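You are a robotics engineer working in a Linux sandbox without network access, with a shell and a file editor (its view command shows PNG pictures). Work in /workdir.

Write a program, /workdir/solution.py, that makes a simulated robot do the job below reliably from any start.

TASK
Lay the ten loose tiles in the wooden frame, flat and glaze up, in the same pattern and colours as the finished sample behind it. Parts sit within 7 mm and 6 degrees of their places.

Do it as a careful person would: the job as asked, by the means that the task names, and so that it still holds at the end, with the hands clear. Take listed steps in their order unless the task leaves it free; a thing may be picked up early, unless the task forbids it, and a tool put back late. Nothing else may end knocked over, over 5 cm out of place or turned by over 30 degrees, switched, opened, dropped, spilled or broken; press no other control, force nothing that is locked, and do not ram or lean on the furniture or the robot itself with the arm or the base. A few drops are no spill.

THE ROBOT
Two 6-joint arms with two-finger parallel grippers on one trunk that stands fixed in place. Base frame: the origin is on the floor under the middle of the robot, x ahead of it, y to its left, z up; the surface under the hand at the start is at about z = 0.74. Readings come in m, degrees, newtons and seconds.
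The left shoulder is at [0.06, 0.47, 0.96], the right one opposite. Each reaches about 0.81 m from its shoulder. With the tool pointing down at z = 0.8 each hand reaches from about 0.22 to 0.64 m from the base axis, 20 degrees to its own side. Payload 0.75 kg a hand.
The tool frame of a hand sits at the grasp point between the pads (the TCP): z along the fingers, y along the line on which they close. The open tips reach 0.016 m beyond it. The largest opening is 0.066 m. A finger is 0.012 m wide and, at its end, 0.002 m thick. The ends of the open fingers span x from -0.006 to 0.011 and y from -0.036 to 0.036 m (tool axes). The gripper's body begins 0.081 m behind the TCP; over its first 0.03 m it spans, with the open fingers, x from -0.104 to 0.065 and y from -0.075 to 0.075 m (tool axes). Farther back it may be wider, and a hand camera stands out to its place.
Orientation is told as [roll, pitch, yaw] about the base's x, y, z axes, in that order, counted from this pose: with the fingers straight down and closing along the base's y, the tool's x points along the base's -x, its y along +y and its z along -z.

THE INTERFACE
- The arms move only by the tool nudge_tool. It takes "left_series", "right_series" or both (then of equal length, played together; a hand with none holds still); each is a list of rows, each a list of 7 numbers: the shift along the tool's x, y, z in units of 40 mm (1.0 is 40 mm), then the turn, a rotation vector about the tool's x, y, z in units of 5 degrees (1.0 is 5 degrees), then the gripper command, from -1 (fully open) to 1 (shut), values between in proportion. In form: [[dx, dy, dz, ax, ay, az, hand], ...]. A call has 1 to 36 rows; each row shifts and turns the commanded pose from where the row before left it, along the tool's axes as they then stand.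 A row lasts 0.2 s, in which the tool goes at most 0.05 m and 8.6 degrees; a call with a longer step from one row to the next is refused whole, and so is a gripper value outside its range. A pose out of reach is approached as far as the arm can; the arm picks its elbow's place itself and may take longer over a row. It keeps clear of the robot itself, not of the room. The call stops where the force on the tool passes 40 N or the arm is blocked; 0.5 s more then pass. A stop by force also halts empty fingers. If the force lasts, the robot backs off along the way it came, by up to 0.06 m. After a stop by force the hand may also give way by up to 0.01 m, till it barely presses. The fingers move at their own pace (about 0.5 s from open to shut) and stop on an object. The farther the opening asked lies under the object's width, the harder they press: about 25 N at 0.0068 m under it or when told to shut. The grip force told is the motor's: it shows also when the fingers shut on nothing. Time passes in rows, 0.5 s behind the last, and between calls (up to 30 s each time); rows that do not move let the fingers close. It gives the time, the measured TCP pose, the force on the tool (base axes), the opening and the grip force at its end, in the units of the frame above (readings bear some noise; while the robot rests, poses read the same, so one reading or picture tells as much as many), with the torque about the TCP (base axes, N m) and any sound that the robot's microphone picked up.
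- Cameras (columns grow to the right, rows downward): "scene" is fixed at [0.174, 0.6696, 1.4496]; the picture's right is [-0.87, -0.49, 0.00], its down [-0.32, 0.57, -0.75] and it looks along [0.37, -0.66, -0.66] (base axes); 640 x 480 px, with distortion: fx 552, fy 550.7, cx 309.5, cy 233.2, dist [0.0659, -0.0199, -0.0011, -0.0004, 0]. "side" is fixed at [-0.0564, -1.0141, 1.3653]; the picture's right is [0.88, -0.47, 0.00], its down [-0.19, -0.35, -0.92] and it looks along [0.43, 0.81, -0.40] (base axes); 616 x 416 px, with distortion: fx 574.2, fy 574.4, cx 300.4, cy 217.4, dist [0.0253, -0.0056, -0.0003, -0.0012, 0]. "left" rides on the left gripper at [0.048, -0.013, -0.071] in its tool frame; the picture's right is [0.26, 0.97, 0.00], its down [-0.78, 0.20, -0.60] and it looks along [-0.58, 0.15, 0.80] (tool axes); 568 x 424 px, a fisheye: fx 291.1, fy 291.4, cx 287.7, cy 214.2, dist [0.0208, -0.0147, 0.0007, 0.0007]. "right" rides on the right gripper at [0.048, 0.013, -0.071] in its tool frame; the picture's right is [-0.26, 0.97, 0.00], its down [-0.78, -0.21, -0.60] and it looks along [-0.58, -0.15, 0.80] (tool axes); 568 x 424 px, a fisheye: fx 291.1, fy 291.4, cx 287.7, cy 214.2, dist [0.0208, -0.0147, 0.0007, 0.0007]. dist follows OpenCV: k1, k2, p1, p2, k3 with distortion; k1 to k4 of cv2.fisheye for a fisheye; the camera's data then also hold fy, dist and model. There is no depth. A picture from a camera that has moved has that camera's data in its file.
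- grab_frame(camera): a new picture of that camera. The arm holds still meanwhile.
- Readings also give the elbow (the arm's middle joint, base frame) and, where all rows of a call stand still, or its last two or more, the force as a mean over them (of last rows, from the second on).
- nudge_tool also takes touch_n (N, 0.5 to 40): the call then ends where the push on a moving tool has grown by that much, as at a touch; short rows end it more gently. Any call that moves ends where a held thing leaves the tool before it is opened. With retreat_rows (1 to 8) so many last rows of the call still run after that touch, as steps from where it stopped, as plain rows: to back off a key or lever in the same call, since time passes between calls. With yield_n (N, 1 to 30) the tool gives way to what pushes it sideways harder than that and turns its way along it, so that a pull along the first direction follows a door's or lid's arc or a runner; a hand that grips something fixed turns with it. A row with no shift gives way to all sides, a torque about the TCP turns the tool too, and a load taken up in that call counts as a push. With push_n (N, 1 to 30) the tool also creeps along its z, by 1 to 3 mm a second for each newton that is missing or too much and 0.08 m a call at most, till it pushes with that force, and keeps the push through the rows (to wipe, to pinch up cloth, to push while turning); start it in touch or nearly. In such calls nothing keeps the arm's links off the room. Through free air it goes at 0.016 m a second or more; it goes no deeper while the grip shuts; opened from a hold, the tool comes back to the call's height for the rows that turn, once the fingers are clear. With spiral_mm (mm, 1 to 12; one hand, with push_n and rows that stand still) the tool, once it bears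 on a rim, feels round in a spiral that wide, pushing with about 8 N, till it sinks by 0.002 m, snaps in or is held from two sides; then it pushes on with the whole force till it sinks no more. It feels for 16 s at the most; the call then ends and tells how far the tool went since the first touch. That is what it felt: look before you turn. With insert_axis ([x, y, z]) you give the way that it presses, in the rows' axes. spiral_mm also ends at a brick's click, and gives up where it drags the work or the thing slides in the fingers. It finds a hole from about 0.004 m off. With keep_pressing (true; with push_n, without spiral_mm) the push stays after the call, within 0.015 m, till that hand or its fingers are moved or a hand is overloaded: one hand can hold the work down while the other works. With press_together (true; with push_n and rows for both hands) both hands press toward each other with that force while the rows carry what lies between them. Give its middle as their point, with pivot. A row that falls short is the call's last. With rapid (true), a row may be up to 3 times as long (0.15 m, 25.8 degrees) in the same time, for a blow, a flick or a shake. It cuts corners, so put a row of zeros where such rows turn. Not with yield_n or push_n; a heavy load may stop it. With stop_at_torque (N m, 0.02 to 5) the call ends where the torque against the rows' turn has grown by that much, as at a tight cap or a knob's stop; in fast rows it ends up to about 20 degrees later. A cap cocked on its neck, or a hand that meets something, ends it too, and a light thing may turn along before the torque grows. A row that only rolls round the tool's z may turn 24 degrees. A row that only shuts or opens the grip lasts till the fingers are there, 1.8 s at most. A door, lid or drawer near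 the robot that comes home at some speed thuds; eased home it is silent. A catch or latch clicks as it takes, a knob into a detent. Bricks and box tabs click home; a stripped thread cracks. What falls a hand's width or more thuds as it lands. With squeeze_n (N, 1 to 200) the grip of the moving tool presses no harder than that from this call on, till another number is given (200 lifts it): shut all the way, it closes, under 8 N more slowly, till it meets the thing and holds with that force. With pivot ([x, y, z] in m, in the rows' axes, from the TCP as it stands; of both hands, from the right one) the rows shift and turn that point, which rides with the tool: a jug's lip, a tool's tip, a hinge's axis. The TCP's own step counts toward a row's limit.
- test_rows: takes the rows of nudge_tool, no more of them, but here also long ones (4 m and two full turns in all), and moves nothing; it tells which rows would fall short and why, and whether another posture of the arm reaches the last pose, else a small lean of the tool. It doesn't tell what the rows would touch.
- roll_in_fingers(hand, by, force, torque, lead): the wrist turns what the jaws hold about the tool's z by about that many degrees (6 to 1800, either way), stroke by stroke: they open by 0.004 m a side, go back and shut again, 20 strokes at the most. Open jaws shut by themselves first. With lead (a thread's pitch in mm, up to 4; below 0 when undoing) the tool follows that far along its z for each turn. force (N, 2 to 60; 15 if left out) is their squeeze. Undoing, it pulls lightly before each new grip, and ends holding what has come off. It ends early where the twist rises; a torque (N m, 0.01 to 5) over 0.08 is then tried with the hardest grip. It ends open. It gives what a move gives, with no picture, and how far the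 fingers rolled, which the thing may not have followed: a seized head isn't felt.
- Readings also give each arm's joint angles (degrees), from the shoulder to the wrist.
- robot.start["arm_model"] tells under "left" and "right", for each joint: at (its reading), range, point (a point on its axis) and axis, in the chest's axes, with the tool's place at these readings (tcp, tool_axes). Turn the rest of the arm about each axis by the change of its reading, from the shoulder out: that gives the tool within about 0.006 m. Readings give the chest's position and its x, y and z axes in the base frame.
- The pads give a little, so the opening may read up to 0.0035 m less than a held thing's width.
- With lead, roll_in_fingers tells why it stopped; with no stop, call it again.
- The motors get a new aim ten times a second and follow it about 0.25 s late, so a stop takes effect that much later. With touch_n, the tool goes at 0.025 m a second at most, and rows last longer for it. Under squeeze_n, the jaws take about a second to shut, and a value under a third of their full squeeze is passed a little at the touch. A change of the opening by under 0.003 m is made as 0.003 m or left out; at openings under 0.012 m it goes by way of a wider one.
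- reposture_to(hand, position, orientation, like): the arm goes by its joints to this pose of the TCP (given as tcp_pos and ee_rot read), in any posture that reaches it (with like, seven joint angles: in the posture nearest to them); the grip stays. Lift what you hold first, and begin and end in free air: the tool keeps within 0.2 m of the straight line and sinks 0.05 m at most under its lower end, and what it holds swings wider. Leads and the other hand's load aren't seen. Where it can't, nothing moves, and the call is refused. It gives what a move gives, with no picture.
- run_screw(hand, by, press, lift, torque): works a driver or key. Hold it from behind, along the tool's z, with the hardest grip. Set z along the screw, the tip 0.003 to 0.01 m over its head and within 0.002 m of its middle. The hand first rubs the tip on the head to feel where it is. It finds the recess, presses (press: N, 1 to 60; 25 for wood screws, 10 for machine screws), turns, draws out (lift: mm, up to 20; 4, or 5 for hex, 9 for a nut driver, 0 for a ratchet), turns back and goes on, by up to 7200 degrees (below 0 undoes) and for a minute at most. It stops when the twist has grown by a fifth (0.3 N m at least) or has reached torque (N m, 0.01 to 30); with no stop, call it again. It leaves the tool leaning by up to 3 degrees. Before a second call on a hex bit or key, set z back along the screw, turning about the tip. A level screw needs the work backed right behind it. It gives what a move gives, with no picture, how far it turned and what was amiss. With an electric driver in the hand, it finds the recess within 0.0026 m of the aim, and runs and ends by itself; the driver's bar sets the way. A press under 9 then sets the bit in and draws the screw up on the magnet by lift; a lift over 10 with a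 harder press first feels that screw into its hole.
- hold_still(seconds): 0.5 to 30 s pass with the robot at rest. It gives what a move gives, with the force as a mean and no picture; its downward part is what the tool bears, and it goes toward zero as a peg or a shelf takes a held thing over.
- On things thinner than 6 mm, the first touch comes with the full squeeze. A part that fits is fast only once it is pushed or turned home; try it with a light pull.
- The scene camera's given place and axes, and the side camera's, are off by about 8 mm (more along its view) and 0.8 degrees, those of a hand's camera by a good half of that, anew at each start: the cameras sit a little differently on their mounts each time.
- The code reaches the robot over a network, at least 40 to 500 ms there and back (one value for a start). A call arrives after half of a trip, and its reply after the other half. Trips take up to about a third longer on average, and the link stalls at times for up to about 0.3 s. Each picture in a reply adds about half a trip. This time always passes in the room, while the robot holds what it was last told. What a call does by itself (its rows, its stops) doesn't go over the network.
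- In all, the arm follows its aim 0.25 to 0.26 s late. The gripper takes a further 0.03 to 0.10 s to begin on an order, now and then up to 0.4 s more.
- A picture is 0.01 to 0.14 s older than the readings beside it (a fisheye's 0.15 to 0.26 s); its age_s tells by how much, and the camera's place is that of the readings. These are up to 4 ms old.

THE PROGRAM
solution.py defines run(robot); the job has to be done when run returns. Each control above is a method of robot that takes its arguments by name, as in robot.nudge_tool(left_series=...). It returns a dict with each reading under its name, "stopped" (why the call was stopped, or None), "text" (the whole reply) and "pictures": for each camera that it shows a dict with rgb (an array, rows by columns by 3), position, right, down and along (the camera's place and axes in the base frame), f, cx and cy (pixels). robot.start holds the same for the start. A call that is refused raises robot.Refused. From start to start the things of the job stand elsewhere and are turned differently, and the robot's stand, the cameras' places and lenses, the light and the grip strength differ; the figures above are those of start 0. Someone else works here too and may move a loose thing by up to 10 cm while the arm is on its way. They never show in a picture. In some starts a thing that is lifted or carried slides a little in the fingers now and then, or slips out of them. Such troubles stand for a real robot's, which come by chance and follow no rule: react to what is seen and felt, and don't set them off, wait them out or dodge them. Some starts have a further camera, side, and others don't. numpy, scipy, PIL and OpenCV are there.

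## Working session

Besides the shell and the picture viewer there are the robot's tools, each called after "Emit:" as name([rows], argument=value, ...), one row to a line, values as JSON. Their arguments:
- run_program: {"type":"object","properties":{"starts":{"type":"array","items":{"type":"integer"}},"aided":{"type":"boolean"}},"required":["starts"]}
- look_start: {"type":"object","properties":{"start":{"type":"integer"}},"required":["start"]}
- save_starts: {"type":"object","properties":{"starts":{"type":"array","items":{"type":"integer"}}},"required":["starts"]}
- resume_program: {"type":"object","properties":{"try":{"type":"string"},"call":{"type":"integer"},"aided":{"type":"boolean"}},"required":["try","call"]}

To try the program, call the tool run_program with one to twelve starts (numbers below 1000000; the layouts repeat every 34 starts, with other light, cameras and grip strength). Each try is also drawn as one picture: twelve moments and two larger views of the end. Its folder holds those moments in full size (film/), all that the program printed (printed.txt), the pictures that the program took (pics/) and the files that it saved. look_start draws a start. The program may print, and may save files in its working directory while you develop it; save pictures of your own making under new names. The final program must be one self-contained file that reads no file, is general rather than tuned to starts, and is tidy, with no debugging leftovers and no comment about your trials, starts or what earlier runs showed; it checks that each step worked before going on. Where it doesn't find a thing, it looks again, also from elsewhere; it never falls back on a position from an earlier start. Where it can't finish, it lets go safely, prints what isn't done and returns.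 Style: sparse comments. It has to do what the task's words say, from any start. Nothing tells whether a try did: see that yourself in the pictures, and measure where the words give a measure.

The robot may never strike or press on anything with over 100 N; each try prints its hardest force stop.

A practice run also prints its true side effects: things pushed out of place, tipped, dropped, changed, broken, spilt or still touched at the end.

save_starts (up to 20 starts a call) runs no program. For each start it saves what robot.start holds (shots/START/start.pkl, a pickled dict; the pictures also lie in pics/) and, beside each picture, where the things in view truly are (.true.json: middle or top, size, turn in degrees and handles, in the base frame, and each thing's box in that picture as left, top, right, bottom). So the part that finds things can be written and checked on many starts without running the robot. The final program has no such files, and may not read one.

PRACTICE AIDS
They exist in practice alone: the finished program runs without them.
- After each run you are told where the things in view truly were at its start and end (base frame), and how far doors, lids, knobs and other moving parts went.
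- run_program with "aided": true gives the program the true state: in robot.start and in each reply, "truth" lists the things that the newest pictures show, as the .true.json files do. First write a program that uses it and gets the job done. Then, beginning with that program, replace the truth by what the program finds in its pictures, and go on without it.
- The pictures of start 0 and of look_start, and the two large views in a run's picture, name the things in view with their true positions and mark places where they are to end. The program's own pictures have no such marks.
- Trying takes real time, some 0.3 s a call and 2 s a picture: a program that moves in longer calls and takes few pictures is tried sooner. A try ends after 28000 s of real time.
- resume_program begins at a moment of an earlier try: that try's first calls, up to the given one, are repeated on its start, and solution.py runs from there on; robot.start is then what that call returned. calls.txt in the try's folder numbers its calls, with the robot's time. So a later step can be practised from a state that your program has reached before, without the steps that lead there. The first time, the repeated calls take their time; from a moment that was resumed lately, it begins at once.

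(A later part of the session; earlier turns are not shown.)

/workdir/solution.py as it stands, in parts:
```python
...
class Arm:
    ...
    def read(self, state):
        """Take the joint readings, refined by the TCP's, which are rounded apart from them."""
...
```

```bash
cd /workdir && mkdir -p dev/old/v31_drag && cp dev/p?_*.py dev/old/v31_drag/ && cp dev/fallback_029.py solution.py && wc -l solution.py && python -c "import ast;ast.parse(open('solution.py').read());print('ok')" && ls && ls dev && ls -d */ | head -50
```

```text
1922 solution.py
ok
__pycache__
dev
pics
runs
shots
solution.py
start0
view
__pycache__
b.sh
build.sh
cal1.py
cal2.py
cal3.py
cal4.py
chk.py
chk1.py
chk2.py
chk3.py
col.py
d1.py
d2.py
d3.py
d4.py
d5.py
dbg.py
disc.pkl
drift.py
e029.txt
e030.txt
e031.txt
e032.txt
e1.py
e2.py
e3.py
e4.py
e5.py
e6.py
e7.py
ed.py
ends.py
ev.py
fallback_021.py
fallback_029.py
fing.py
fitm.py
fitv.py
fm.py
fr.pkl
fr1.py
fr2.py
fr3.py
h1.py
ins.py
kin.py
lagT.py
lagT2.py
lagq.py
lib.py
lk_new.pkl
lk_old.pkl
mkpose.py
mkviews.py
mont.py
o.py
o_drag.py
o_lim.py
o_move.py
o_prop.py
o_res.py
old
p1_base.py
p2_vision.py
p3_arm.py
p4_find.py
p5_world.py
p6_plan.py
p7_job.py
pf.pkl
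pf.py
pf2.py
pf3.py
pose_022_start59.pkl
pose_024_start39.pkl
pose_024_start47.pkl
pose_024_start59.pkl
pose_024_start61.pkl
pose_024_start76.pkl
pose_024_start82.pkl
pose_024_start93.pkl
pose_025_start127.pkl
pose_025_start161.pkl
pose_025_start59.pkl
pose_025_start93.pkl
poses.pkl
q2.py
reach.py
rp.py
rp_a0.pkl
rp_a1.pkl
rp_base.pkl
rp_m1.pkl
rp_m2.pkl
rp_m3_0.05.pkl
rp_m3_0.1.pkl
rp_m3_0.2.pkl
rp_m4.pkl
rp_m5.pkl
rp_m5p.pkl
rp_m6.pkl
rp_m6p.pkl
rp_m7.pkl
rp_s0.pkl
rp_s1.pkl
rp_s2.pkl
rp_x.pkl
rr.py
seg.sh
shift.pkl
show.py
smp.py
smp2.py
smp3.py
sp.py
sq.py
sv.py
sv2.py
t_dbg.py
t_disc.py
t_find.py
t_look.py
t_lookc.py
t_plan.py
t_rep.py
t_smp.py
t_tip.py
t_tr.py
tips.py
tips2.py
tmp_e.py
tmp_v.py
v16
v17
views.pkl
vis0.py
worst.py
x
__pycache__/
dev/
pics/
runs/
shots/
start0/
view/
```

```bash
cd /workdir && cat dev/b.sh && for f in dev/old/v30/p?_*.py; do diff -u $f dev/$(basename $f); done
```

```text
#!/bin/bash
/workdir/dev/build.sh p1_base.py p2_vision.py p3_arm.py p4_find.py p5_world.py p6_plan.py p7_job.py "$@"; python3 -m py_compile /workdir/solution.py
--- dev/old/v30/p1_base.py	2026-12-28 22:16:47.305598552 +0000
+++ dev/p1_base.py	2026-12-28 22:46:41.420238887 +0000
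@@ -30,7 +30,7 @@
 WOOD = np.array([0.115, 0.22])
 SAMPLE_SLOPE, SAMPLE_Z = 60 * DEG, 0.862
 # A tile is laid within TIGHT, left alone within LOOSE, and has to be within LIMIT.
-TIGHT, LOOSE, LIMIT = (0.0048, 3 * DEG), (0.006, 4.8 * DEG), (0.007, 6 * DEG)
+TIGHT, LOOSE, LIMIT = (0.0048, 3 * DEG), (0.0055, 4.8 * DEG), (0.007, 6 * DEG)
 
 # The hand, in its tool frame. TIP lies between the fingers' lowest corners when the tool leans.
 TIP = np.array([0.0098, 0.0, 0.0157])
--- dev/old/v30/p3_arm.py	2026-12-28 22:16:47.306151943 +0000
+++ dev/p3_arm.py	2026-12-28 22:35:53.700451331 +0000
@@ -38,6 +38,7 @@
     DOUBT = np.r_[np.array([1.5, 1, 1, 4, 3, 4]) * DEG, [0.005] * 3, [0.5 * DEG] * 3, 0.014, 0.014, 0.004, [0.002] * 3]
     PLAY = np.r_[np.array([0.06, 0.06, 0.06, 0.15, 0.15, 0.15]) * DEG, np.zeros(12)]
     MARGIN = np.array([5, 0.7, 14, 5, 5, 5]) * DEG
+    PRESS = np.array([0, 0.35, 0.2]) * DEG
     GIVE, STRAIGHT = 0.15 * DEG, 14 * DEG
 
     def __init__(self, robot, name):
@@ -275,6 +276,13 @@
         if free:
             self.friction.learn(self.way, self.load(self.q), self.q - self.command, moved)
 
+    def rub(self, tip):
+        """Slide the fingertips to a place on a level face, bearing on it lightly with shoulder and elbow."""
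+        q, command = self.line(tip)[-1], self.command.copy()
+        self.way = np.where(np.abs(q - self.q) > 0.03 * DEG, np.sign(q - self.q), self.way)
+        command[:3] = (q - self.friction.lag(self.way, self.load(q)))[:3] + self.PRESS
+        self.send([*np.linspace(self.command, command, 4)[1:], command])
+
     def fingers(self, opening):
         """Ease off whatever the hand presses on, then open or shut it."""
         if np.abs(self.q - self.command - self.trail()).max() > 0.1 * DEG:
--- dev/old/v30/p6_plan.py	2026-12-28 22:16:47.306727474 +0000
+++ dev/p6_plan.py	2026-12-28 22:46:41.418874245 +0000
@@ -1,5 +1,6 @@
 Grasp = collections.namedtuple("Grasp", "cost arm tile point axes opening")
 Push = collections.namedtuple("Push", "cost arm tile contact normal way end axes standoff")
+Drag = collections.namedtuple("Drag", "cost arm tile end axes")
 Landing = collections.namedtuple("Landing", "cost place R lined")
 
 ROOM = 0.0019
@@ -335,6 +336,15 @@
         tile = slot.tile
         return self.shove(tile, lack, margin) if tile.flat else self.downhill(tile, tile.p, 0.015, margin)
 
+    def drag(self, slot, slack):
+        """A pull with the fingertips on the top of a slot's tile, to its home; None without that much reach to spare."""
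+        tile, end = slot.tile, self.world.frame.local(self.home(slot))
+        tops = np.array([tile.p, self.home(slot)]) + UP * THICK / 2
+        options = [Drag(lean + 0.1 * (arm is not self.arm), arm, tile, end, leaning(bearing(tile.p - arm.shoulder), lean))
+                   for arm, lean in itertools.product(self.arms, np.linspace(5 * DEG, STEEPEST, 7))]
+        return cheapest([drag for drag in options if drag.arm.spare(tops, drag.axes).min() > slack],
+                        lambda drag: drag.arm.strain(tops[0], drag.axes))
+
     def next_move(self, slot):
         """The move with the most room for the fingers; None if there is none, or no easy one for a tile that is nearly in place."""
         if self.world.seated(slot, *LOOSE):
@@ -342,4 +352,6 @@
         options = list(itertools.product((self.progress, self.dislodge), MARGINS))
         if slot.tries % 6 == 0:
             options.sort(key=lambda option: -option[1])
+        if self.world.seated(slot, 0.009, LOOSE[1]):
+            options.insert(1 if slot.tries % 3 else len(options), (self.drag, 3 * SLACK))
         return next(filter(None, (move(slot, margin) for move, margin in options)), None)
--- dev/old/v30/p7_job.py	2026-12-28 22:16:47.306882574 +0000
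+++ dev/p7_job.py	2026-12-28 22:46:41.418481464 +0000
@@ -349,6 +349,22 @@
         self.rise(-way * 0.003)
         self.look(tile)
 
+    def drag(self, drag):
+        arm, tile = drag.arm, drag.tile
+        self.use(arm)
+        self.travel(tile.p * LEVEL + UP * CARRY_Z, drag.axes, 0)
+        self.look()
+        self.settle(tile.p + UP * (THICK / 2 + 0.003), drag.axes, slack=0.0015)
+        self.stirred, touch = [tile], arm.tip * LEVEL + UP * (tile.p[2] + THICK / 2)
+        goal = touch + (self.world.frame.place(drag.end) - tile.p) * LEVEL
+        arm.rub(touch)
+        for _ in range(3):
+            if np.linalg.norm((goal - arm.tip) * LEVEL) > 0.001:
+                arm.rub(arm.tip + (goal - arm.tip) * LEVEL)
+        tile.p = tile.p + (arm.tip - touch) * LEVEL / 2
+        self.visit(arm, tile.p - [0.03, 0, 0], 0.86, 20, 10)
+        self.look(tile)
+
     def recover(self):
         """Get the hand up and clear after an upset, and see how things stand."""
         arm = self.arm
@@ -364,10 +380,8 @@
         if slot.tries > 30:
             raise Stuck("%s would not go in" % slot)
         move = self.plan.next_move(slot)
-        if isinstance(move, Push):
-            self.push(move)
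-        elif move:
-            self.pick(move)
+        if move:
+            {Grasp: self.pick, Push: self.push, Drag: self.drag}[type(move)](move)
         elif self.world.seated(slot, *LOOSE):
             slot.done = True
         else:
```

```bash
cd /workdir/dev && cp old/v30/p?_*.py . && ./b.sh && cmp ../solution.py fallback_029.py && echo identical && grep -nE "truth|open\(|pickle|imwrite|np\.load|np\.save|import " ../solution.py; ls ../runs | tail -30; cat chk.py; cat ends.py; head -3 e032.txt
```

```text
identical
1:import collections
2:import functools
3:import itertools
5:import cv2
6:import numpy as np
7:from scipy.optimize import linear_sum_assignment
8:from scipy.spatial.transform import Rotation
030_start226
030_start227
031_start228
031_start229
031_start230
031_start231
031_start232
031_start233
031_start234
031_start235
031_start236
031_start237
032_start238042
032_start238048
032_start238058
032_start238059
032_start34008
032_start34014
032_start34024
032_start34025
032_start500001
032_start612345
032_start777777
032_start901234
033_start204
033_start209
033_start34025
034_start209
035_start209
036_start34025
import sys, numpy as np
NOM=[('g',-78,52,90),('b',-78,-26,None),('w',52,26,0),('w',0,78,0),('g',26,-52,90),('w',-52,-78,0),('g',-26,0,90),('y',78,78,None),('b',78,-26,None),('y',78,-78,None)]
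for line in open(sys.argv[1]):
    f=line.split()
    if not f: continue
    s=int(f[0]); c=np.array(f[1:3],float); v=np.array(f[3:],float).reshape(10,3)
    worst=0; wa=0; used=set()
    for (col,*_),(x,y,a) in zip(NOM,v):
        d,j=min((np.hypot(x-c[0]-n[1],y-c[1]-n[2]),j) for j,n in enumerate(NOM) if n[0]==col)
        used.add(j); n=NOM[j]
        da=abs((a+45)%90-45) if n[3] is None else abs((a-n[3]+90)%180-90)
        worst=max(worst,d); wa=max(wa,da)
    print(s,'slots',len(used),'worst mm %.1f deg %.0f'%(worst,wa),'OK' if worst<=7 and wa<=6 and len(used)==10 else 'FAIL')
import sys, glob, cv2, numpy as np
ims=[]
for d in sorted(glob.glob('/workdir/runs/%s_start*'%sys.argv[1])):
    im=cv2.imread(sorted(glob.glob(d+'/film/*.png'))[-1])
    h,w=im.shape[:2]
    im=cv2.resize(im[int(h*.12):int(h*.72),int(w*.03):int(w*.68)],(420,290))
    cv2.putText(im,d.split('start')[-1],(5,20),0,0.6,(0,255,255),2)
    ims.append(im)
while len(ims)%3: ims.append(np.zeros_like(ims[0]))
cv2.imwrite('/workdir/view/a.png',np.vstack([np.hstack(ims[i:i+3]) for i in range(0,len(ims),3)]))
34008 595 10 522 63 -89 520 -13 -89 650 39 0 598 89 0 626 -41 -90 546 -66 -180 574 13 -90 676 89 -90 676 -14 90 676 -65 -90
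34014 595 10 518 63 -90 517 -14 -89 647 37 -179 596 88 1 623 -42 -90 543 -68 0 572 11 -89 673 88 1 674 -13 -91 674 -66 -91
34024 595 10 518 62 -89 518 -14 -90 648 37 0 598 89 0 624 -42 -90 545 -68 0 572 10 -91 674 89 -90 674 -14 -90 674 -65 -90
```

Emit:
run_program(starts=[410011,420023,430037,440049,450061,460073,470087,480099,490111,510123,520137,530149], aided=false)

```text
start 410011: the program ran to its end; ended at 467 s after 350 calls; force stops 0; side effects: none; picture: runs/037_start410011/film.png
truly, at the start (base frame, m): oblong tile middle [0.465, 0.195, 0.757], turned -87.0 degrees; square tile middle [0.5, 0.31, 0.757], turned -85.0 degrees; oblong tile middle [0.55, -0.275, 0.757], turned -92.0 degrees; oblong tile middle [0.635, 0.195, 0.757], turned -93.0 degrees; oblong tile middle [0.635, -0.275, 0.757], turned -88.0 degrees; oblong tile middle [0.462, -0.294, 0.757], turned -69.0 degrees; oblong tile middle [0.55, 0.195, 0.757], turned -91.0 degrees; square tile middle [0.577, 0.307, 0.757], turned 33.0 degrees; square tile middle [0.585, -0.385, 0.757], turned 144.0 degrees; square tile middle [0.5, -0.39, 0.757], turned -96.0 degrees; wooden frame middle [0.545, -0.04, 0.761], turned -90.0 degrees; tile kit board middle [0.555, -0.04, 0.746], turned -90.0 degrees
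truly, at the end (base frame, m): oblong tile middle [0.47, 0.011, 0.769], turned -90.0 degrees; square tile middle [0.467, -0.067, 0.769], turned -91.0 degrees; oblong tile middle [0.597, -0.016, 0.769], turned 178.0 degrees; oblong tile middle [0.546, 0.037, 0.769], turned -1.0 degrees; oblong tile middle [0.574, -0.092, 0.769], turned -90.0 degrees; oblong tile middle [0.493, -0.119, 0.769], turned 0.0 degrees; oblong tile middle [0.521, -0.043, 0.769], turned -89.0 degrees; square tile middle [0.624, 0.038, 0.769], turned 0.0 degrees; square tile middle [0.624, -0.068, 0.769], turned 180.0 degrees; square tile middle [0.624, -0.119, 0.769], turned -90.0 degrees
All tiles are laid.

start 420023: the program ran to its end; ended at 535 s after 379 calls; force stops 0; side effects: none; picture: runs/037_start420023/film.png
truly, at the start (base frame, m): oblong tile middle [0.465, 0.245, 0.757], turned -87.0 degrees; square tile middle [0.5, 0.36, 0.757], turned -85.0 degrees; oblong tile middle [0.55, -0.225, 0.757], turned -92.0 degrees; oblong tile middle [0.635, 0.245, 0.757], turned -93.0 degrees; oblong tile middle [0.635, -0.225, 0.757], turned -88.0 degrees; oblong tile middle [0.465, -0.225, 0.757], turned -86.0 degrees; oblong tile middle [0.55, 0.245, 0.757], turned -91.0 degrees; square tile middle [0.613, 0.349, 0.757], turned 27.0 degrees; square tile middle [0.595, -0.34, 0.757], turned -87.0 degrees; square tile middle [0.499, -0.331, 0.757], turned -34.0 degrees; wooden frame middle [0.545, 0.01, 0.761], turned -90.0 degrees; tile kit board middle [0.555, 0.01, 0.746], turned -90.0 degrees
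truly, at the end (base frame, m): oblong tile middle [0.468, 0.063, 0.769], turned -90.0 degrees; square tile middle [0.467, -0.013, 0.769], turned -90.0 degrees; oblong tile middle [0.597, 0.038, 0.769], turned 0.0 degrees; oblong tile middle [0.548, 0.088, 0.769], turned 0.0 degrees; oblong tile middle [0.572, -0.042, 0.769], turned -91.0 degrees; oblong tile middle [0.492, -0.068, 0.769], turned 0.0 degrees; oblong tile middle [0.521, 0.012, 0.769], turned -89.0 degrees; square tile middle [0.624, 0.088, 0.769], turned 0.0 degrees; square tile middle [0.623, -0.013, 0.769], turned -92.0 degrees; square tile middle [0.624, -0.067, 0.769], turned 0.0 degrees
All tiles are laid.

start 430037: the program ran to its end; ended at 611 s after 421 calls; force stops 0; side effects: none; picture: runs/037_start430037/film.png
truly, at the start (base frame, m): oblong tile middle [0.465, 0.195, 0.757], turned -87.0 degrees; square tile middle [0.5, 0.31, 0.757], turned -85.0 degrees; oblong tile middle [0.55, -0.275, 0.757], turned -92.0 degrees; oblong tile middle [0.635, 0.195, 0.757], turned -93.0 degrees; oblong tile middle [0.635, -0.275, 0.757], turned -88.0 degrees; oblong tile middle [0.462, -0.294, 0.757], turned -69.0 degrees; oblong tile middle [0.55, 0.195, 0.757], turned -91.0 degrees; square tile middle [0.577, 0.307, 0.757], turned 33.0 degrees; square tile middle [0.585, -0.385, 0.757], turned 144.0 degrees; square tile middle [0.5, -0.39, 0.757], turned -96.0 degrees; wooden frame middle [0.545, -0.04, 0.761], turned -90.0 degrees; tile kit board middle [0.555, -0.04, 0.746], turned -90.0 degrees
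truly, at the end (base frame, m): oblong tile middle [0.469, 0.011, 0.769], turned -90.0 degrees; square tile middle [0.469, -0.067, 0.769], turned -90.0 degrees; oblong tile middle [0.598, -0.018, 0.769], turned 180.0 degrees; oblong tile middle [0.548, 0.035, 0.769], turned 1.0 degrees; oblong tile middle [0.574, -0.093, 0.769], turned -90.0 degrees; oblong tile middle [0.493, -0.119, 0.769], turned 0.0 degrees; oblong tile middle [0.521, -0.043, 0.769], turned -90.0 degrees; square tile middle [0.624, 0.038, 0.769], turned 1.0 degrees; square tile middle [0.624, -0.068, 0.769], turned 180.0 degrees; square tile middle [0.624, -0.118, 0.769], turned -90.0 degrees
All tiles are laid.

start 440049: the program ran to its end; ended at 650 s after 401 calls; force stops 0; side effects: none; picture: runs/037_start440049/film.png
truly, at the start (base frame, m): oblong tile middle [0.465, 0.245, 0.757], turned -87.0 degrees; square tile middle [0.5, 0.36, 0.757], turned -85.0 degrees; oblong tile middle [0.55, -0.225, 0.757], turned -92.0 degrees; oblong tile middle [0.635, 0.245, 0.757], turned -93.0 degrees; oblong tile middle [0.635, -0.225, 0.757], turned -88.0 degrees; oblong tile middle [0.465, -0.225, 0.757], turned -86.0 degrees; oblong tile middle [0.55, 0.245, 0.757], turned -91.0 degrees; square tile middle [0.613, 0.349, 0.757], turned 27.0 degrees; square tile middle [0.595, -0.34, 0.757], turned -87.0 degrees; square tile middle [0.499, -0.331, 0.757], turned -34.0 degrees; wooden frame middle [0.545, 0.01, 0.761], turned -90.0 degrees; tile kit board middle [0.555, 0.01, 0.746], turned -90.0 degrees
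truly, at the end (base frame, m): oblong tile middle [0.468, 0.063, 0.769], turned -91.0 degrees; square tile middle [0.468, -0.013, 0.769], turned -90.0 degrees; oblong tile middle [0.597, 0.039, 0.769], turned 0.0 degrees; oblong tile middle [0.547, 0.089, 0.769], turned 0.0 degrees; oblong tile middle [0.572, -0.042, 0.769], turned -91.0 degrees; oblong tile middle [0.494, -0.068, 0.769], turned 0.0 degrees; oblong tile middle [0.522, 0.012, 0.769], turned -89.0 degrees; square tile middle [0.624, 0.089, 0.769], turned 0.0 degrees; square tile middle [0.623, -0.013, 0.769], turned -91.0 degrees; square tile middle [0.625, -0.064, 0.769], turned 0.0 degrees
All tiles are laid.

start 450061: the program ran to its end; ended at 598 s after 410 calls; force stops 0; side effects: none; picture: runs/037_start450061/film.png
truly, at the start (base frame, m): oblong tile middle [0.465, 0.245, 0.757], turned -87.0 degrees; square tile middle [0.486, 0.377, 0.757], turned 170.0 degrees; oblong tile middle [0.55, -0.225, 0.757], turned -92.0 degrees; oblong tile middle [0.635, 0.245, 0.757], turned -93.0 degrees; oblong tile middle [0.645, -0.261, 0.757], turned -14.0 degrees; oblong tile middle [0.465, -0.225, 0.757], turned -86.0 degrees; oblong tile middle [0.55, 0.245, 0.757], turned -91.0 degrees; square tile middle [0.595, 0.36, 0.757], turned -94.0 degrees; square tile middle [0.595, -0.34, 0.757], turned -87.0 degrees; square tile middle [0.5, -0.34, 0.757], turned -96.0 degrees; wooden frame middle [0.545, 0.01, 0.761], turned -90.0 degrees; tile kit board middle [0.555, 0.01, 0.746], turned -90.0 degrees
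truly, at the end (base frame, m): oblong tile middle [0.467, 0.063, 0.769], turned -90.0 degrees; square tile middle [0.467, -0.013, 0.769], turned -180.0 degrees; oblong tile middle [0.598, 0.038, 0.769], turned 0.0 degrees; oblong tile middle [0.548, 0.089, 0.769], turned 0.0 degrees; oblong tile middle [0.574, -0.04, 0.769], turned 90.0 degrees; oblong tile middle [0.492, -0.066, 0.769], turned 0.0 degrees; oblong tile middle [0.522, 0.013, 0.769], turned -91.0 degrees; square tile middle [0.624, 0.088, 0.769], turned -90.0 degrees; square tile middle [0.624, -0.012, 0.769], turned -90.0 degrees; square tile middle [0.624, -0.067, 0.769], turned -90.0 degrees
All tiles are laid.

start 460073: the program ran to its end; ended at 689 s after 379 calls; force stops 0; side effects: none; picture: runs/037_start460073/film.png
truly, at the start (base frame, m): oblong tile middle [0.465, 0.245, 0.757], turned -87.0 degrees; square tile middle [0.5, 0.36, 0.757], turned -85.0 degrees; oblong tile middle [0.55, -0.225, 0.757], turned -92.0 degrees; oblong tile middle [0.635, 0.245, 0.757], turned -93.0 degrees; oblong tile middle [0.635, -0.225, 0.757], turned -88.0 degrees; oblong tile middle [0.45, -0.21, 0.757], turned -175.0 degrees; oblong tile middle [0.55, 0.245, 0.757], turned -91.0 degrees; square tile middle [0.595, 0.36, 0.757], turned -94.0 degrees; square tile middle [0.595, -0.34, 0.757], turned -87.0 degrees; square tile middle [0.5, -0.34, 0.757], turned -96.0 degrees; wooden frame middle [0.545, 0.01, 0.761], turned -90.0 degrees; tile kit board middle [0.555, 0.01, 0.746], turned -90.0 degrees
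truly, at the end (base frame, m): oblong tile middle [0.467, 0.063, 0.769], turned -90.0 degrees; square tile middle [0.468, -0.014, 0.769], turned -88.0 degrees; oblong tile middle [0.597, 0.039, 0.769], turned 0.0 degrees; oblong tile middle [0.547, 0.089, 0.769], turned 0.0 degrees; oblong tile middle [0.572, -0.043, 0.769], turned -90.0 degrees; oblong tile middle [0.493, -0.068, 0.769], turned 180.0 degrees; oblong tile middle [0.521, 0.012, 0.769], turned -90.0 degrees; square tile middle [0.624, 0.089, 0.769], turned -90.0 degrees; square tile middle [0.623, -0.012, 0.769], turned -91.0 degrees; square tile middle [0.622, -0.067, 0.769], turned -90.0 degrees
All tiles are laid.

start 470087: the program ran to its end; ended at 582 s after 413 calls; force stops 0; side effects: none; picture: runs/037_start470087/film.png
truly, at the start (base frame, m): oblong tile middle [0.465, 0.245, 0.757], turned -87.0 degrees; square tile middle [0.486, 0.377, 0.757], turned 170.0 degrees; oblong tile middle [0.55, -0.225, 0.757], turned -92.0 degrees; oblong tile middle [0.635, 0.245, 0.757], turned -93.0 degrees; oblong tile middle [0.645, -0.261, 0.757], turned -14.0 degrees; oblong tile middle [0.465, -0.225, 0.757], turned -86.0 degrees; oblong tile middle [0.55, 0.245, 0.757], turned -91.0 degrees; square tile middle [0.595, 0.36, 0.757], turned -94.0 degrees; square tile middle [0.595, -0.34, 0.757], turned -87.0 degrees; square tile middle [0.5, -0.34, 0.757], turned -96.0 degrees; wooden frame middle [0.545, 0.01, 0.761], turned -90.0 degrees; tile kit board middle [0.555, 0.01, 0.746], turned -90.0 degrees
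truly, at the end (base frame, m): oblong tile middle [0.468, 0.063, 0.769], turned -90.0 degrees; square tile middle [0.467, -0.014, 0.769], turned 180.0 degrees; oblong tile middle [0.596, 0.039, 0.769], turned 0.0 degrees; oblong tile middle [0.547, 0.089, 0.769], turned 0.0 degrees; oblong tile middle [0.572, -0.043, 0.769], turned 90.0 degrees; oblong tile middle [0.493, -0.068, 0.769], turned 0.0 degrees; oblong tile middle [0.52, 0.012, 0.769], turned -89.0 degrees; square tile middle [0.623, 0.089, 0.769], turned -90.0 degrees; square tile middle [0.623, -0.012, 0.769], turned -92.0 degrees; square tile middle [0.623, -0.068, 0.769], turned -91.0 degrees
All tiles are laid.

start 480099: the program ran to its end; ended at 629 s after 473 calls; force stops 0; side effects: none; picture: runs/037_start480099/film.png
truly, at the start (base frame, m): oblong tile middle [0.465, 0.245, 0.757], turned -87.0 degrees; square tile middle [0.5, 0.36, 0.757], turned -85.0 degrees; oblong tile middle [0.55, -0.225, 0.757], turned -92.0 degrees; oblong tile middle [0.635, 0.245, 0.757], turned -93.0 degrees; oblong tile middle [0.635, -0.225, 0.757], turned -88.0 degrees; oblong tile middle [0.45, -0.21, 0.757], turned -175.0 degrees; oblong tile middle [0.55, 0.245, 0.757], turned -91.0 degrees; square tile middle [0.595, 0.36, 0.757], turned -94.0 degrees; square tile middle [0.595, -0.34, 0.757], turned -87.0 degrees; square tile middle [0.5, -0.34, 0.757], turned -96.0 degrees; wooden frame middle [0.545, 0.01, 0.761], turned -90.0 degrees; tile kit board middle [0.555, 0.01, 0.746], turned -90.0 degrees
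truly, at the end (base frame, m): oblong tile middle [0.467, 0.065, 0.773], turned -90.0 degrees; square tile middle [0.469, -0.015, 0.769], turned -90.0 degrees; oblong tile middle [0.597, 0.038, 0.769], turned 1.0 degrees; oblong tile middle [0.546, 0.089, 0.769], turned 0.0 degrees; oblong tile middle [0.574, -0.042, 0.769], turned -90.0 degrees; oblong tile middle [0.494, -0.067, 0.769], turned 180.0 degrees; oblong tile middle [0.521, 0.013, 0.769], turned -90.0 degrees; square tile middle [0.623, 0.089, 0.769], turned -90.0 degrees; square tile middle [0.624, -0.013, 0.769], turned -90.0 degrees; square tile middle [0.624, -0.067, 0.769], turned -90.0 degrees
All tiles are laid.

start 490111: the program ran to its end; ended at 727 s after 384 calls; force stops 0; side effects: none; picture: runs/037_start490111/film.png
truly, at the start (base frame, m): oblong tile middle [0.465, 0.245, 0.757], turned -87.0 degrees; square tile middle [0.5, 0.36, 0.757], turned -85.0 degrees; oblong tile middle [0.55, -0.225, 0.757], turned -92.0 degrees; oblong tile middle [0.635, 0.245, 0.757], turned -93.0 degrees; oblong tile middle [0.635, -0.225, 0.757], turned -88.0 degrees; oblong tile middle [0.457, -0.209, 0.757], turned -91.0 degrees; oblong tile middle [0.55, 0.245, 0.757], turned -91.0 degrees; square tile middle [0.595, 0.36, 0.757], turned -94.0 degrees; square tile middle [0.595, -0.34, 0.757], turned -87.0 degrees; square tile middle [0.5, -0.34, 0.757], turned -96.0 degrees; wooden frame middle [0.545, 0.01, 0.761], turned -90.0 degrees; tile kit board middle [0.555, 0.01, 0.746], turned -90.0 degrees
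truly, at the end (base frame, m): oblong tile middle [0.467, 0.063, 0.769], turned -90.0 degrees; square tile middle [0.468, -0.014, 0.769], turned -90.0 degrees; oblong tile middle [0.598, 0.039, 0.769], turned 0.0 degrees; oblong tile middle [0.548, 0.089, 0.769], turned 0.0 degrees; oblong tile middle [0.573, -0.041, 0.769], turned -91.0 degrees; oblong tile middle [0.493, -0.067, 0.769], turned 180.0 degrees; oblong tile middle [0.521, 0.012, 0.769], turned -91.0 degrees; square tile middle [0.624, 0.089, 0.769], turned -90.0 degrees; square tile middle [0.624, -0.013, 0.769], turned -91.0 degrees; square tile middle [0.623, -0.067, 0.769], turned -91.0 degrees
All tiles are laid.

start 510123: the program ran to its end; ended at 587 s after 431 calls; force stops 0; side effects: none; picture: runs/037_start510123/film.png
truly, at the start (base frame, m): oblong tile middle [0.465, 0.245, 0.757], turned -87.0 degrees; square tile middle [0.5, 0.36, 0.757], turned -85.0 degrees; oblong tile middle [0.55, -0.225, 0.757], turned -92.0 degrees; oblong tile middle [0.635, 0.245, 0.757], turned -93.0 degrees; oblong tile middle [0.635, -0.225, 0.757], turned -88.0 degrees; oblong tile middle [0.465, -0.225, 0.757], turned -86.0 degrees; oblong tile middle [0.55, 0.245, 0.757], turned -91.0 degrees; square tile middle [0.613, 0.349, 0.757], turned 27.0 degrees; square tile middle [0.595, -0.34, 0.757], turned -87.0 degrees; square tile middle [0.499, -0.331, 0.757], turned -34.0 degrees; wooden frame middle [0.545, 0.01, 0.761], turned -90.0 degrees; tile kit board middle [0.555, 0.01, 0.746], turned -90.0 degrees
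truly, at the end (base frame, m): oblong tile middle [0.47, 0.062, 0.769], turned -89.0 degrees; square tile middle [0.47, -0.014, 0.769], turned -89.0 degrees; oblong tile middle [0.599, 0.039, 0.769], turned 1.0 degrees; oblong tile middle [0.549, 0.089, 0.769], turned 1.0 degrees; oblong tile middle [0.577, -0.04, 0.769], turned -89.0 degrees; oblong tile middle [0.498, -0.067, 0.769], turned 0.0 degrees; oblong tile middle [0.524, 0.013, 0.769], turned -89.0 degrees; square tile middle [0.625, 0.09, 0.769], turned 1.0 degrees; square tile middle [0.627, -0.011, 0.769], turned -89.0 degrees; square tile middle [0.628, -0.064, 0.769], turned 1.0 degrees
All tiles are laid.

start 520137: the program ran to its end; ended at 526 s after 376 calls; force stops 0; side effects: none; picture: runs/037_start520137/film.png
truly, at the start (base frame, m): oblong tile middle [0.465, 0.195, 0.757], turned -87.0 degrees; square tile middle [0.5, 0.31, 0.757], turned -85.0 degrees; oblong tile middle [0.55, -0.275, 0.757], turned -92.0 degrees; oblong tile middle [0.635, 0.195, 0.757], turned -93.0 degrees; oblong tile middle [0.635, -0.275, 0.757], turned -88.0 degrees; oblong tile middle [0.462, -0.294, 0.757], turned -69.0 degrees; oblong tile middle [0.55, 0.195, 0.757], turned -91.0 degrees; square tile middle [0.577, 0.307, 0.757], turned 34.0 degrees; square tile middle [0.585, -0.385, 0.757], turned 144.0 degrees; square tile middle [0.5, -0.39, 0.757], turned -96.0 degrees; wooden frame middle [0.545, -0.04, 0.761], turned -90.0 degrees; tile kit board middle [0.555, -0.04, 0.746], turned -90.0 degrees
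truly, at the end (base frame, m): oblong tile middle [0.467, 0.011, 0.769], turned -90.0 degrees; square tile middle [0.467, -0.068, 0.769], turned -91.0 degrees; oblong tile middle [0.598, -0.017, 0.769], turned 180.0 degrees; oblong tile middle [0.548, 0.037, 0.769], turned 1.0 degrees; oblong tile middle [0.574, -0.093, 0.769], turned -90.0 degrees; oblong tile middle [0.493, -0.119, 0.769], turned 0.0 degrees; oblong tile middle [0.522, -0.041, 0.769], turned -90.0 degrees; square tile middle [0.624, 0.038, 0.769], turned 1.0 degrees; square tile middle [0.624, -0.068, 0.769], turned 180.0 degrees; square tile middle [0.624, -0.118, 0.769], turned -90.0 degrees
All tiles are laid.

start 530149: the program ran to its end; ended at 547 s after 392 calls; force stops 0; side effects: none; picture: runs/037_start530149/film.png
truly, at the start (base frame, m): oblong tile middle [0.465, 0.245, 0.757], turned -87.0 degrees; square tile middle [0.5, 0.36, 0.757], turned -85.0 degrees; oblong tile middle [0.55, -0.225, 0.757], turned -92.0 degrees; oblong tile middle [0.635, 0.245, 0.757], turned -93.0 degrees; oblong tile middle [0.635, -0.225, 0.757], turned -88.0 degrees; oblong tile middle [0.465, -0.225, 0.757], turned -86.0 degrees; oblong tile middle [0.55, 0.245, 0.757], turned -91.0 degrees; square tile middle [0.613, 0.349, 0.757], turned 27.0 degrees; square tile middle [0.595, -0.34, 0.757], turned -87.0 degrees; square tile middle [0.499, -0.331, 0.757], turned -34.0 degrees; wooden frame middle [0.545, 0.01, 0.761], turned -90.0 degrees; tile kit board middle [0.555, 0.01, 0.746], turned -90.0 degrees
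truly, at the end (base frame, m): oblong tile middle [0.467, 0.062, 0.769], turned -90.0 degrees; square tile middle [0.467, -0.014, 0.769], turned -90.0 degrees; oblong tile middle [0.597, 0.038, 0.769], turned 0.0 degrees; oblong tile middle [0.548, 0.088, 0.769], turned 0.0 degrees; oblong tile middle [0.572, -0.04, 0.769], turned -90.0 degrees; oblong tile middle [0.493, -0.067, 0.769], turned 0.0 degrees; oblong tile middle [0.522, 0.011, 0.769], turned -89.0 degrees; square tile middle [0.624, 0.089, 0.769], turned 0.0 degrees; square tile middle [0.623, -0.013, 0.769], turned -92.0 degrees; square tile middle [0.623, -0.067, 0.769], turned 1.0 degrees
All tiles are laid.
```

```bash
cd /workdir && ls runs/037_start480099 runs/037_start480099/film && ls runs/037_start480099/pics | wc -l && cat runs/037_start480099/printed.txt && tail -70 runs/037_start480099/calls.txt | cut -c1-170
```

```text
runs/037_start480099:
calls.txt
film
film.png
pics
printed.txt
solution.py

runs/037_start480099/film:
00_0s.png
01_25s.png
02_51s.png
03_91s.png
04_118s.png
05_149s.png
06_186s.png
07_237s.png
08_300s.png
09_415s.png
10_516s.png
11_629s.png
304
All tiles are laid.
404 534.3 s nudge_tool
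405 534.3 s grab_frame
406 537.8 s nudge_tool
407 537.9 s grab_frame
408 539.3 s nudge_tool
409 540.3 s nudge_tool
410 541.5 s nudge_tool
411 542.5 s nudge_tool
412 542.5 s grab_frame
413 544.1 s nudge_tool
414 545.1 s nudge_tool
415 546.9 s nudge_tool
416 547.1 s grab_frame
417 548.8 s nudge_tool
418 548.9 s grab_frame
419 550.2 s nudge_tool
420 551.2 s nudge_tool
421 552.2 s nudge_tool
422 553.4 s nudge_tool
423 554.3 s nudge_tool
424 554.4 s grab_frame
425 556.0 s nudge_tool
426 557.8 s nudge_tool
427 558.0 s grab_frame
428 564.9 s nudge_tool
429 570.8 s nudge_tool
430 570.8 s grab_frame
431 572.5 s nudge_tool
432 573.5 s nudge_tool
433 574.4 s nudge_tool
434 575.6 s nudge_tool
435 576.6 s nudge_tool
436 576.6 s grab_frame
437 578.2 s nudge_tool
438 580.0 s nudge_tool
439 580.1 s grab_frame
440 583.7 s nudge_tool
441 583.7 s grab_frame
442 585.5 s nudge_tool
443 586.5 s nudge_tool
444 587.6 s nudge_tool
445 588.6 s nudge_tool
446 588.7 s grab_frame
447 589.9 s nudge_tool
448 591.5 s nudge_tool
449 591.6 s grab_frame
450 594.6 s nudge_tool
451 594.7 s grab_frame
452 596.4 s nudge_tool
453 597.3 s nudge_tool
454 598.5 s nudge_tool
455 598.6 s grab_frame
456 600.0 s nudge_tool
457 601.0 s nudge_tool
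458 601.0 s grab_frame
459 602.4 s nudge_tool
460 603.4 s nudge_tool
461 603.5 s grab_frame
462 604.9 s nudge_tool
463 605.9 s nudge_tool
464 605.9 s grab_frame
465 607.3 s nudge_tool
466 608.9 s nudge_tool
467 609.0 s grab_frame
468 612.4 s nudge_tool
469 612.4 s grab_frame
470 618.0 s nudge_tool
471 623.2 s nudge_tool
472 623.2 s grab_frame
473 629.2 s nudge_tool
```

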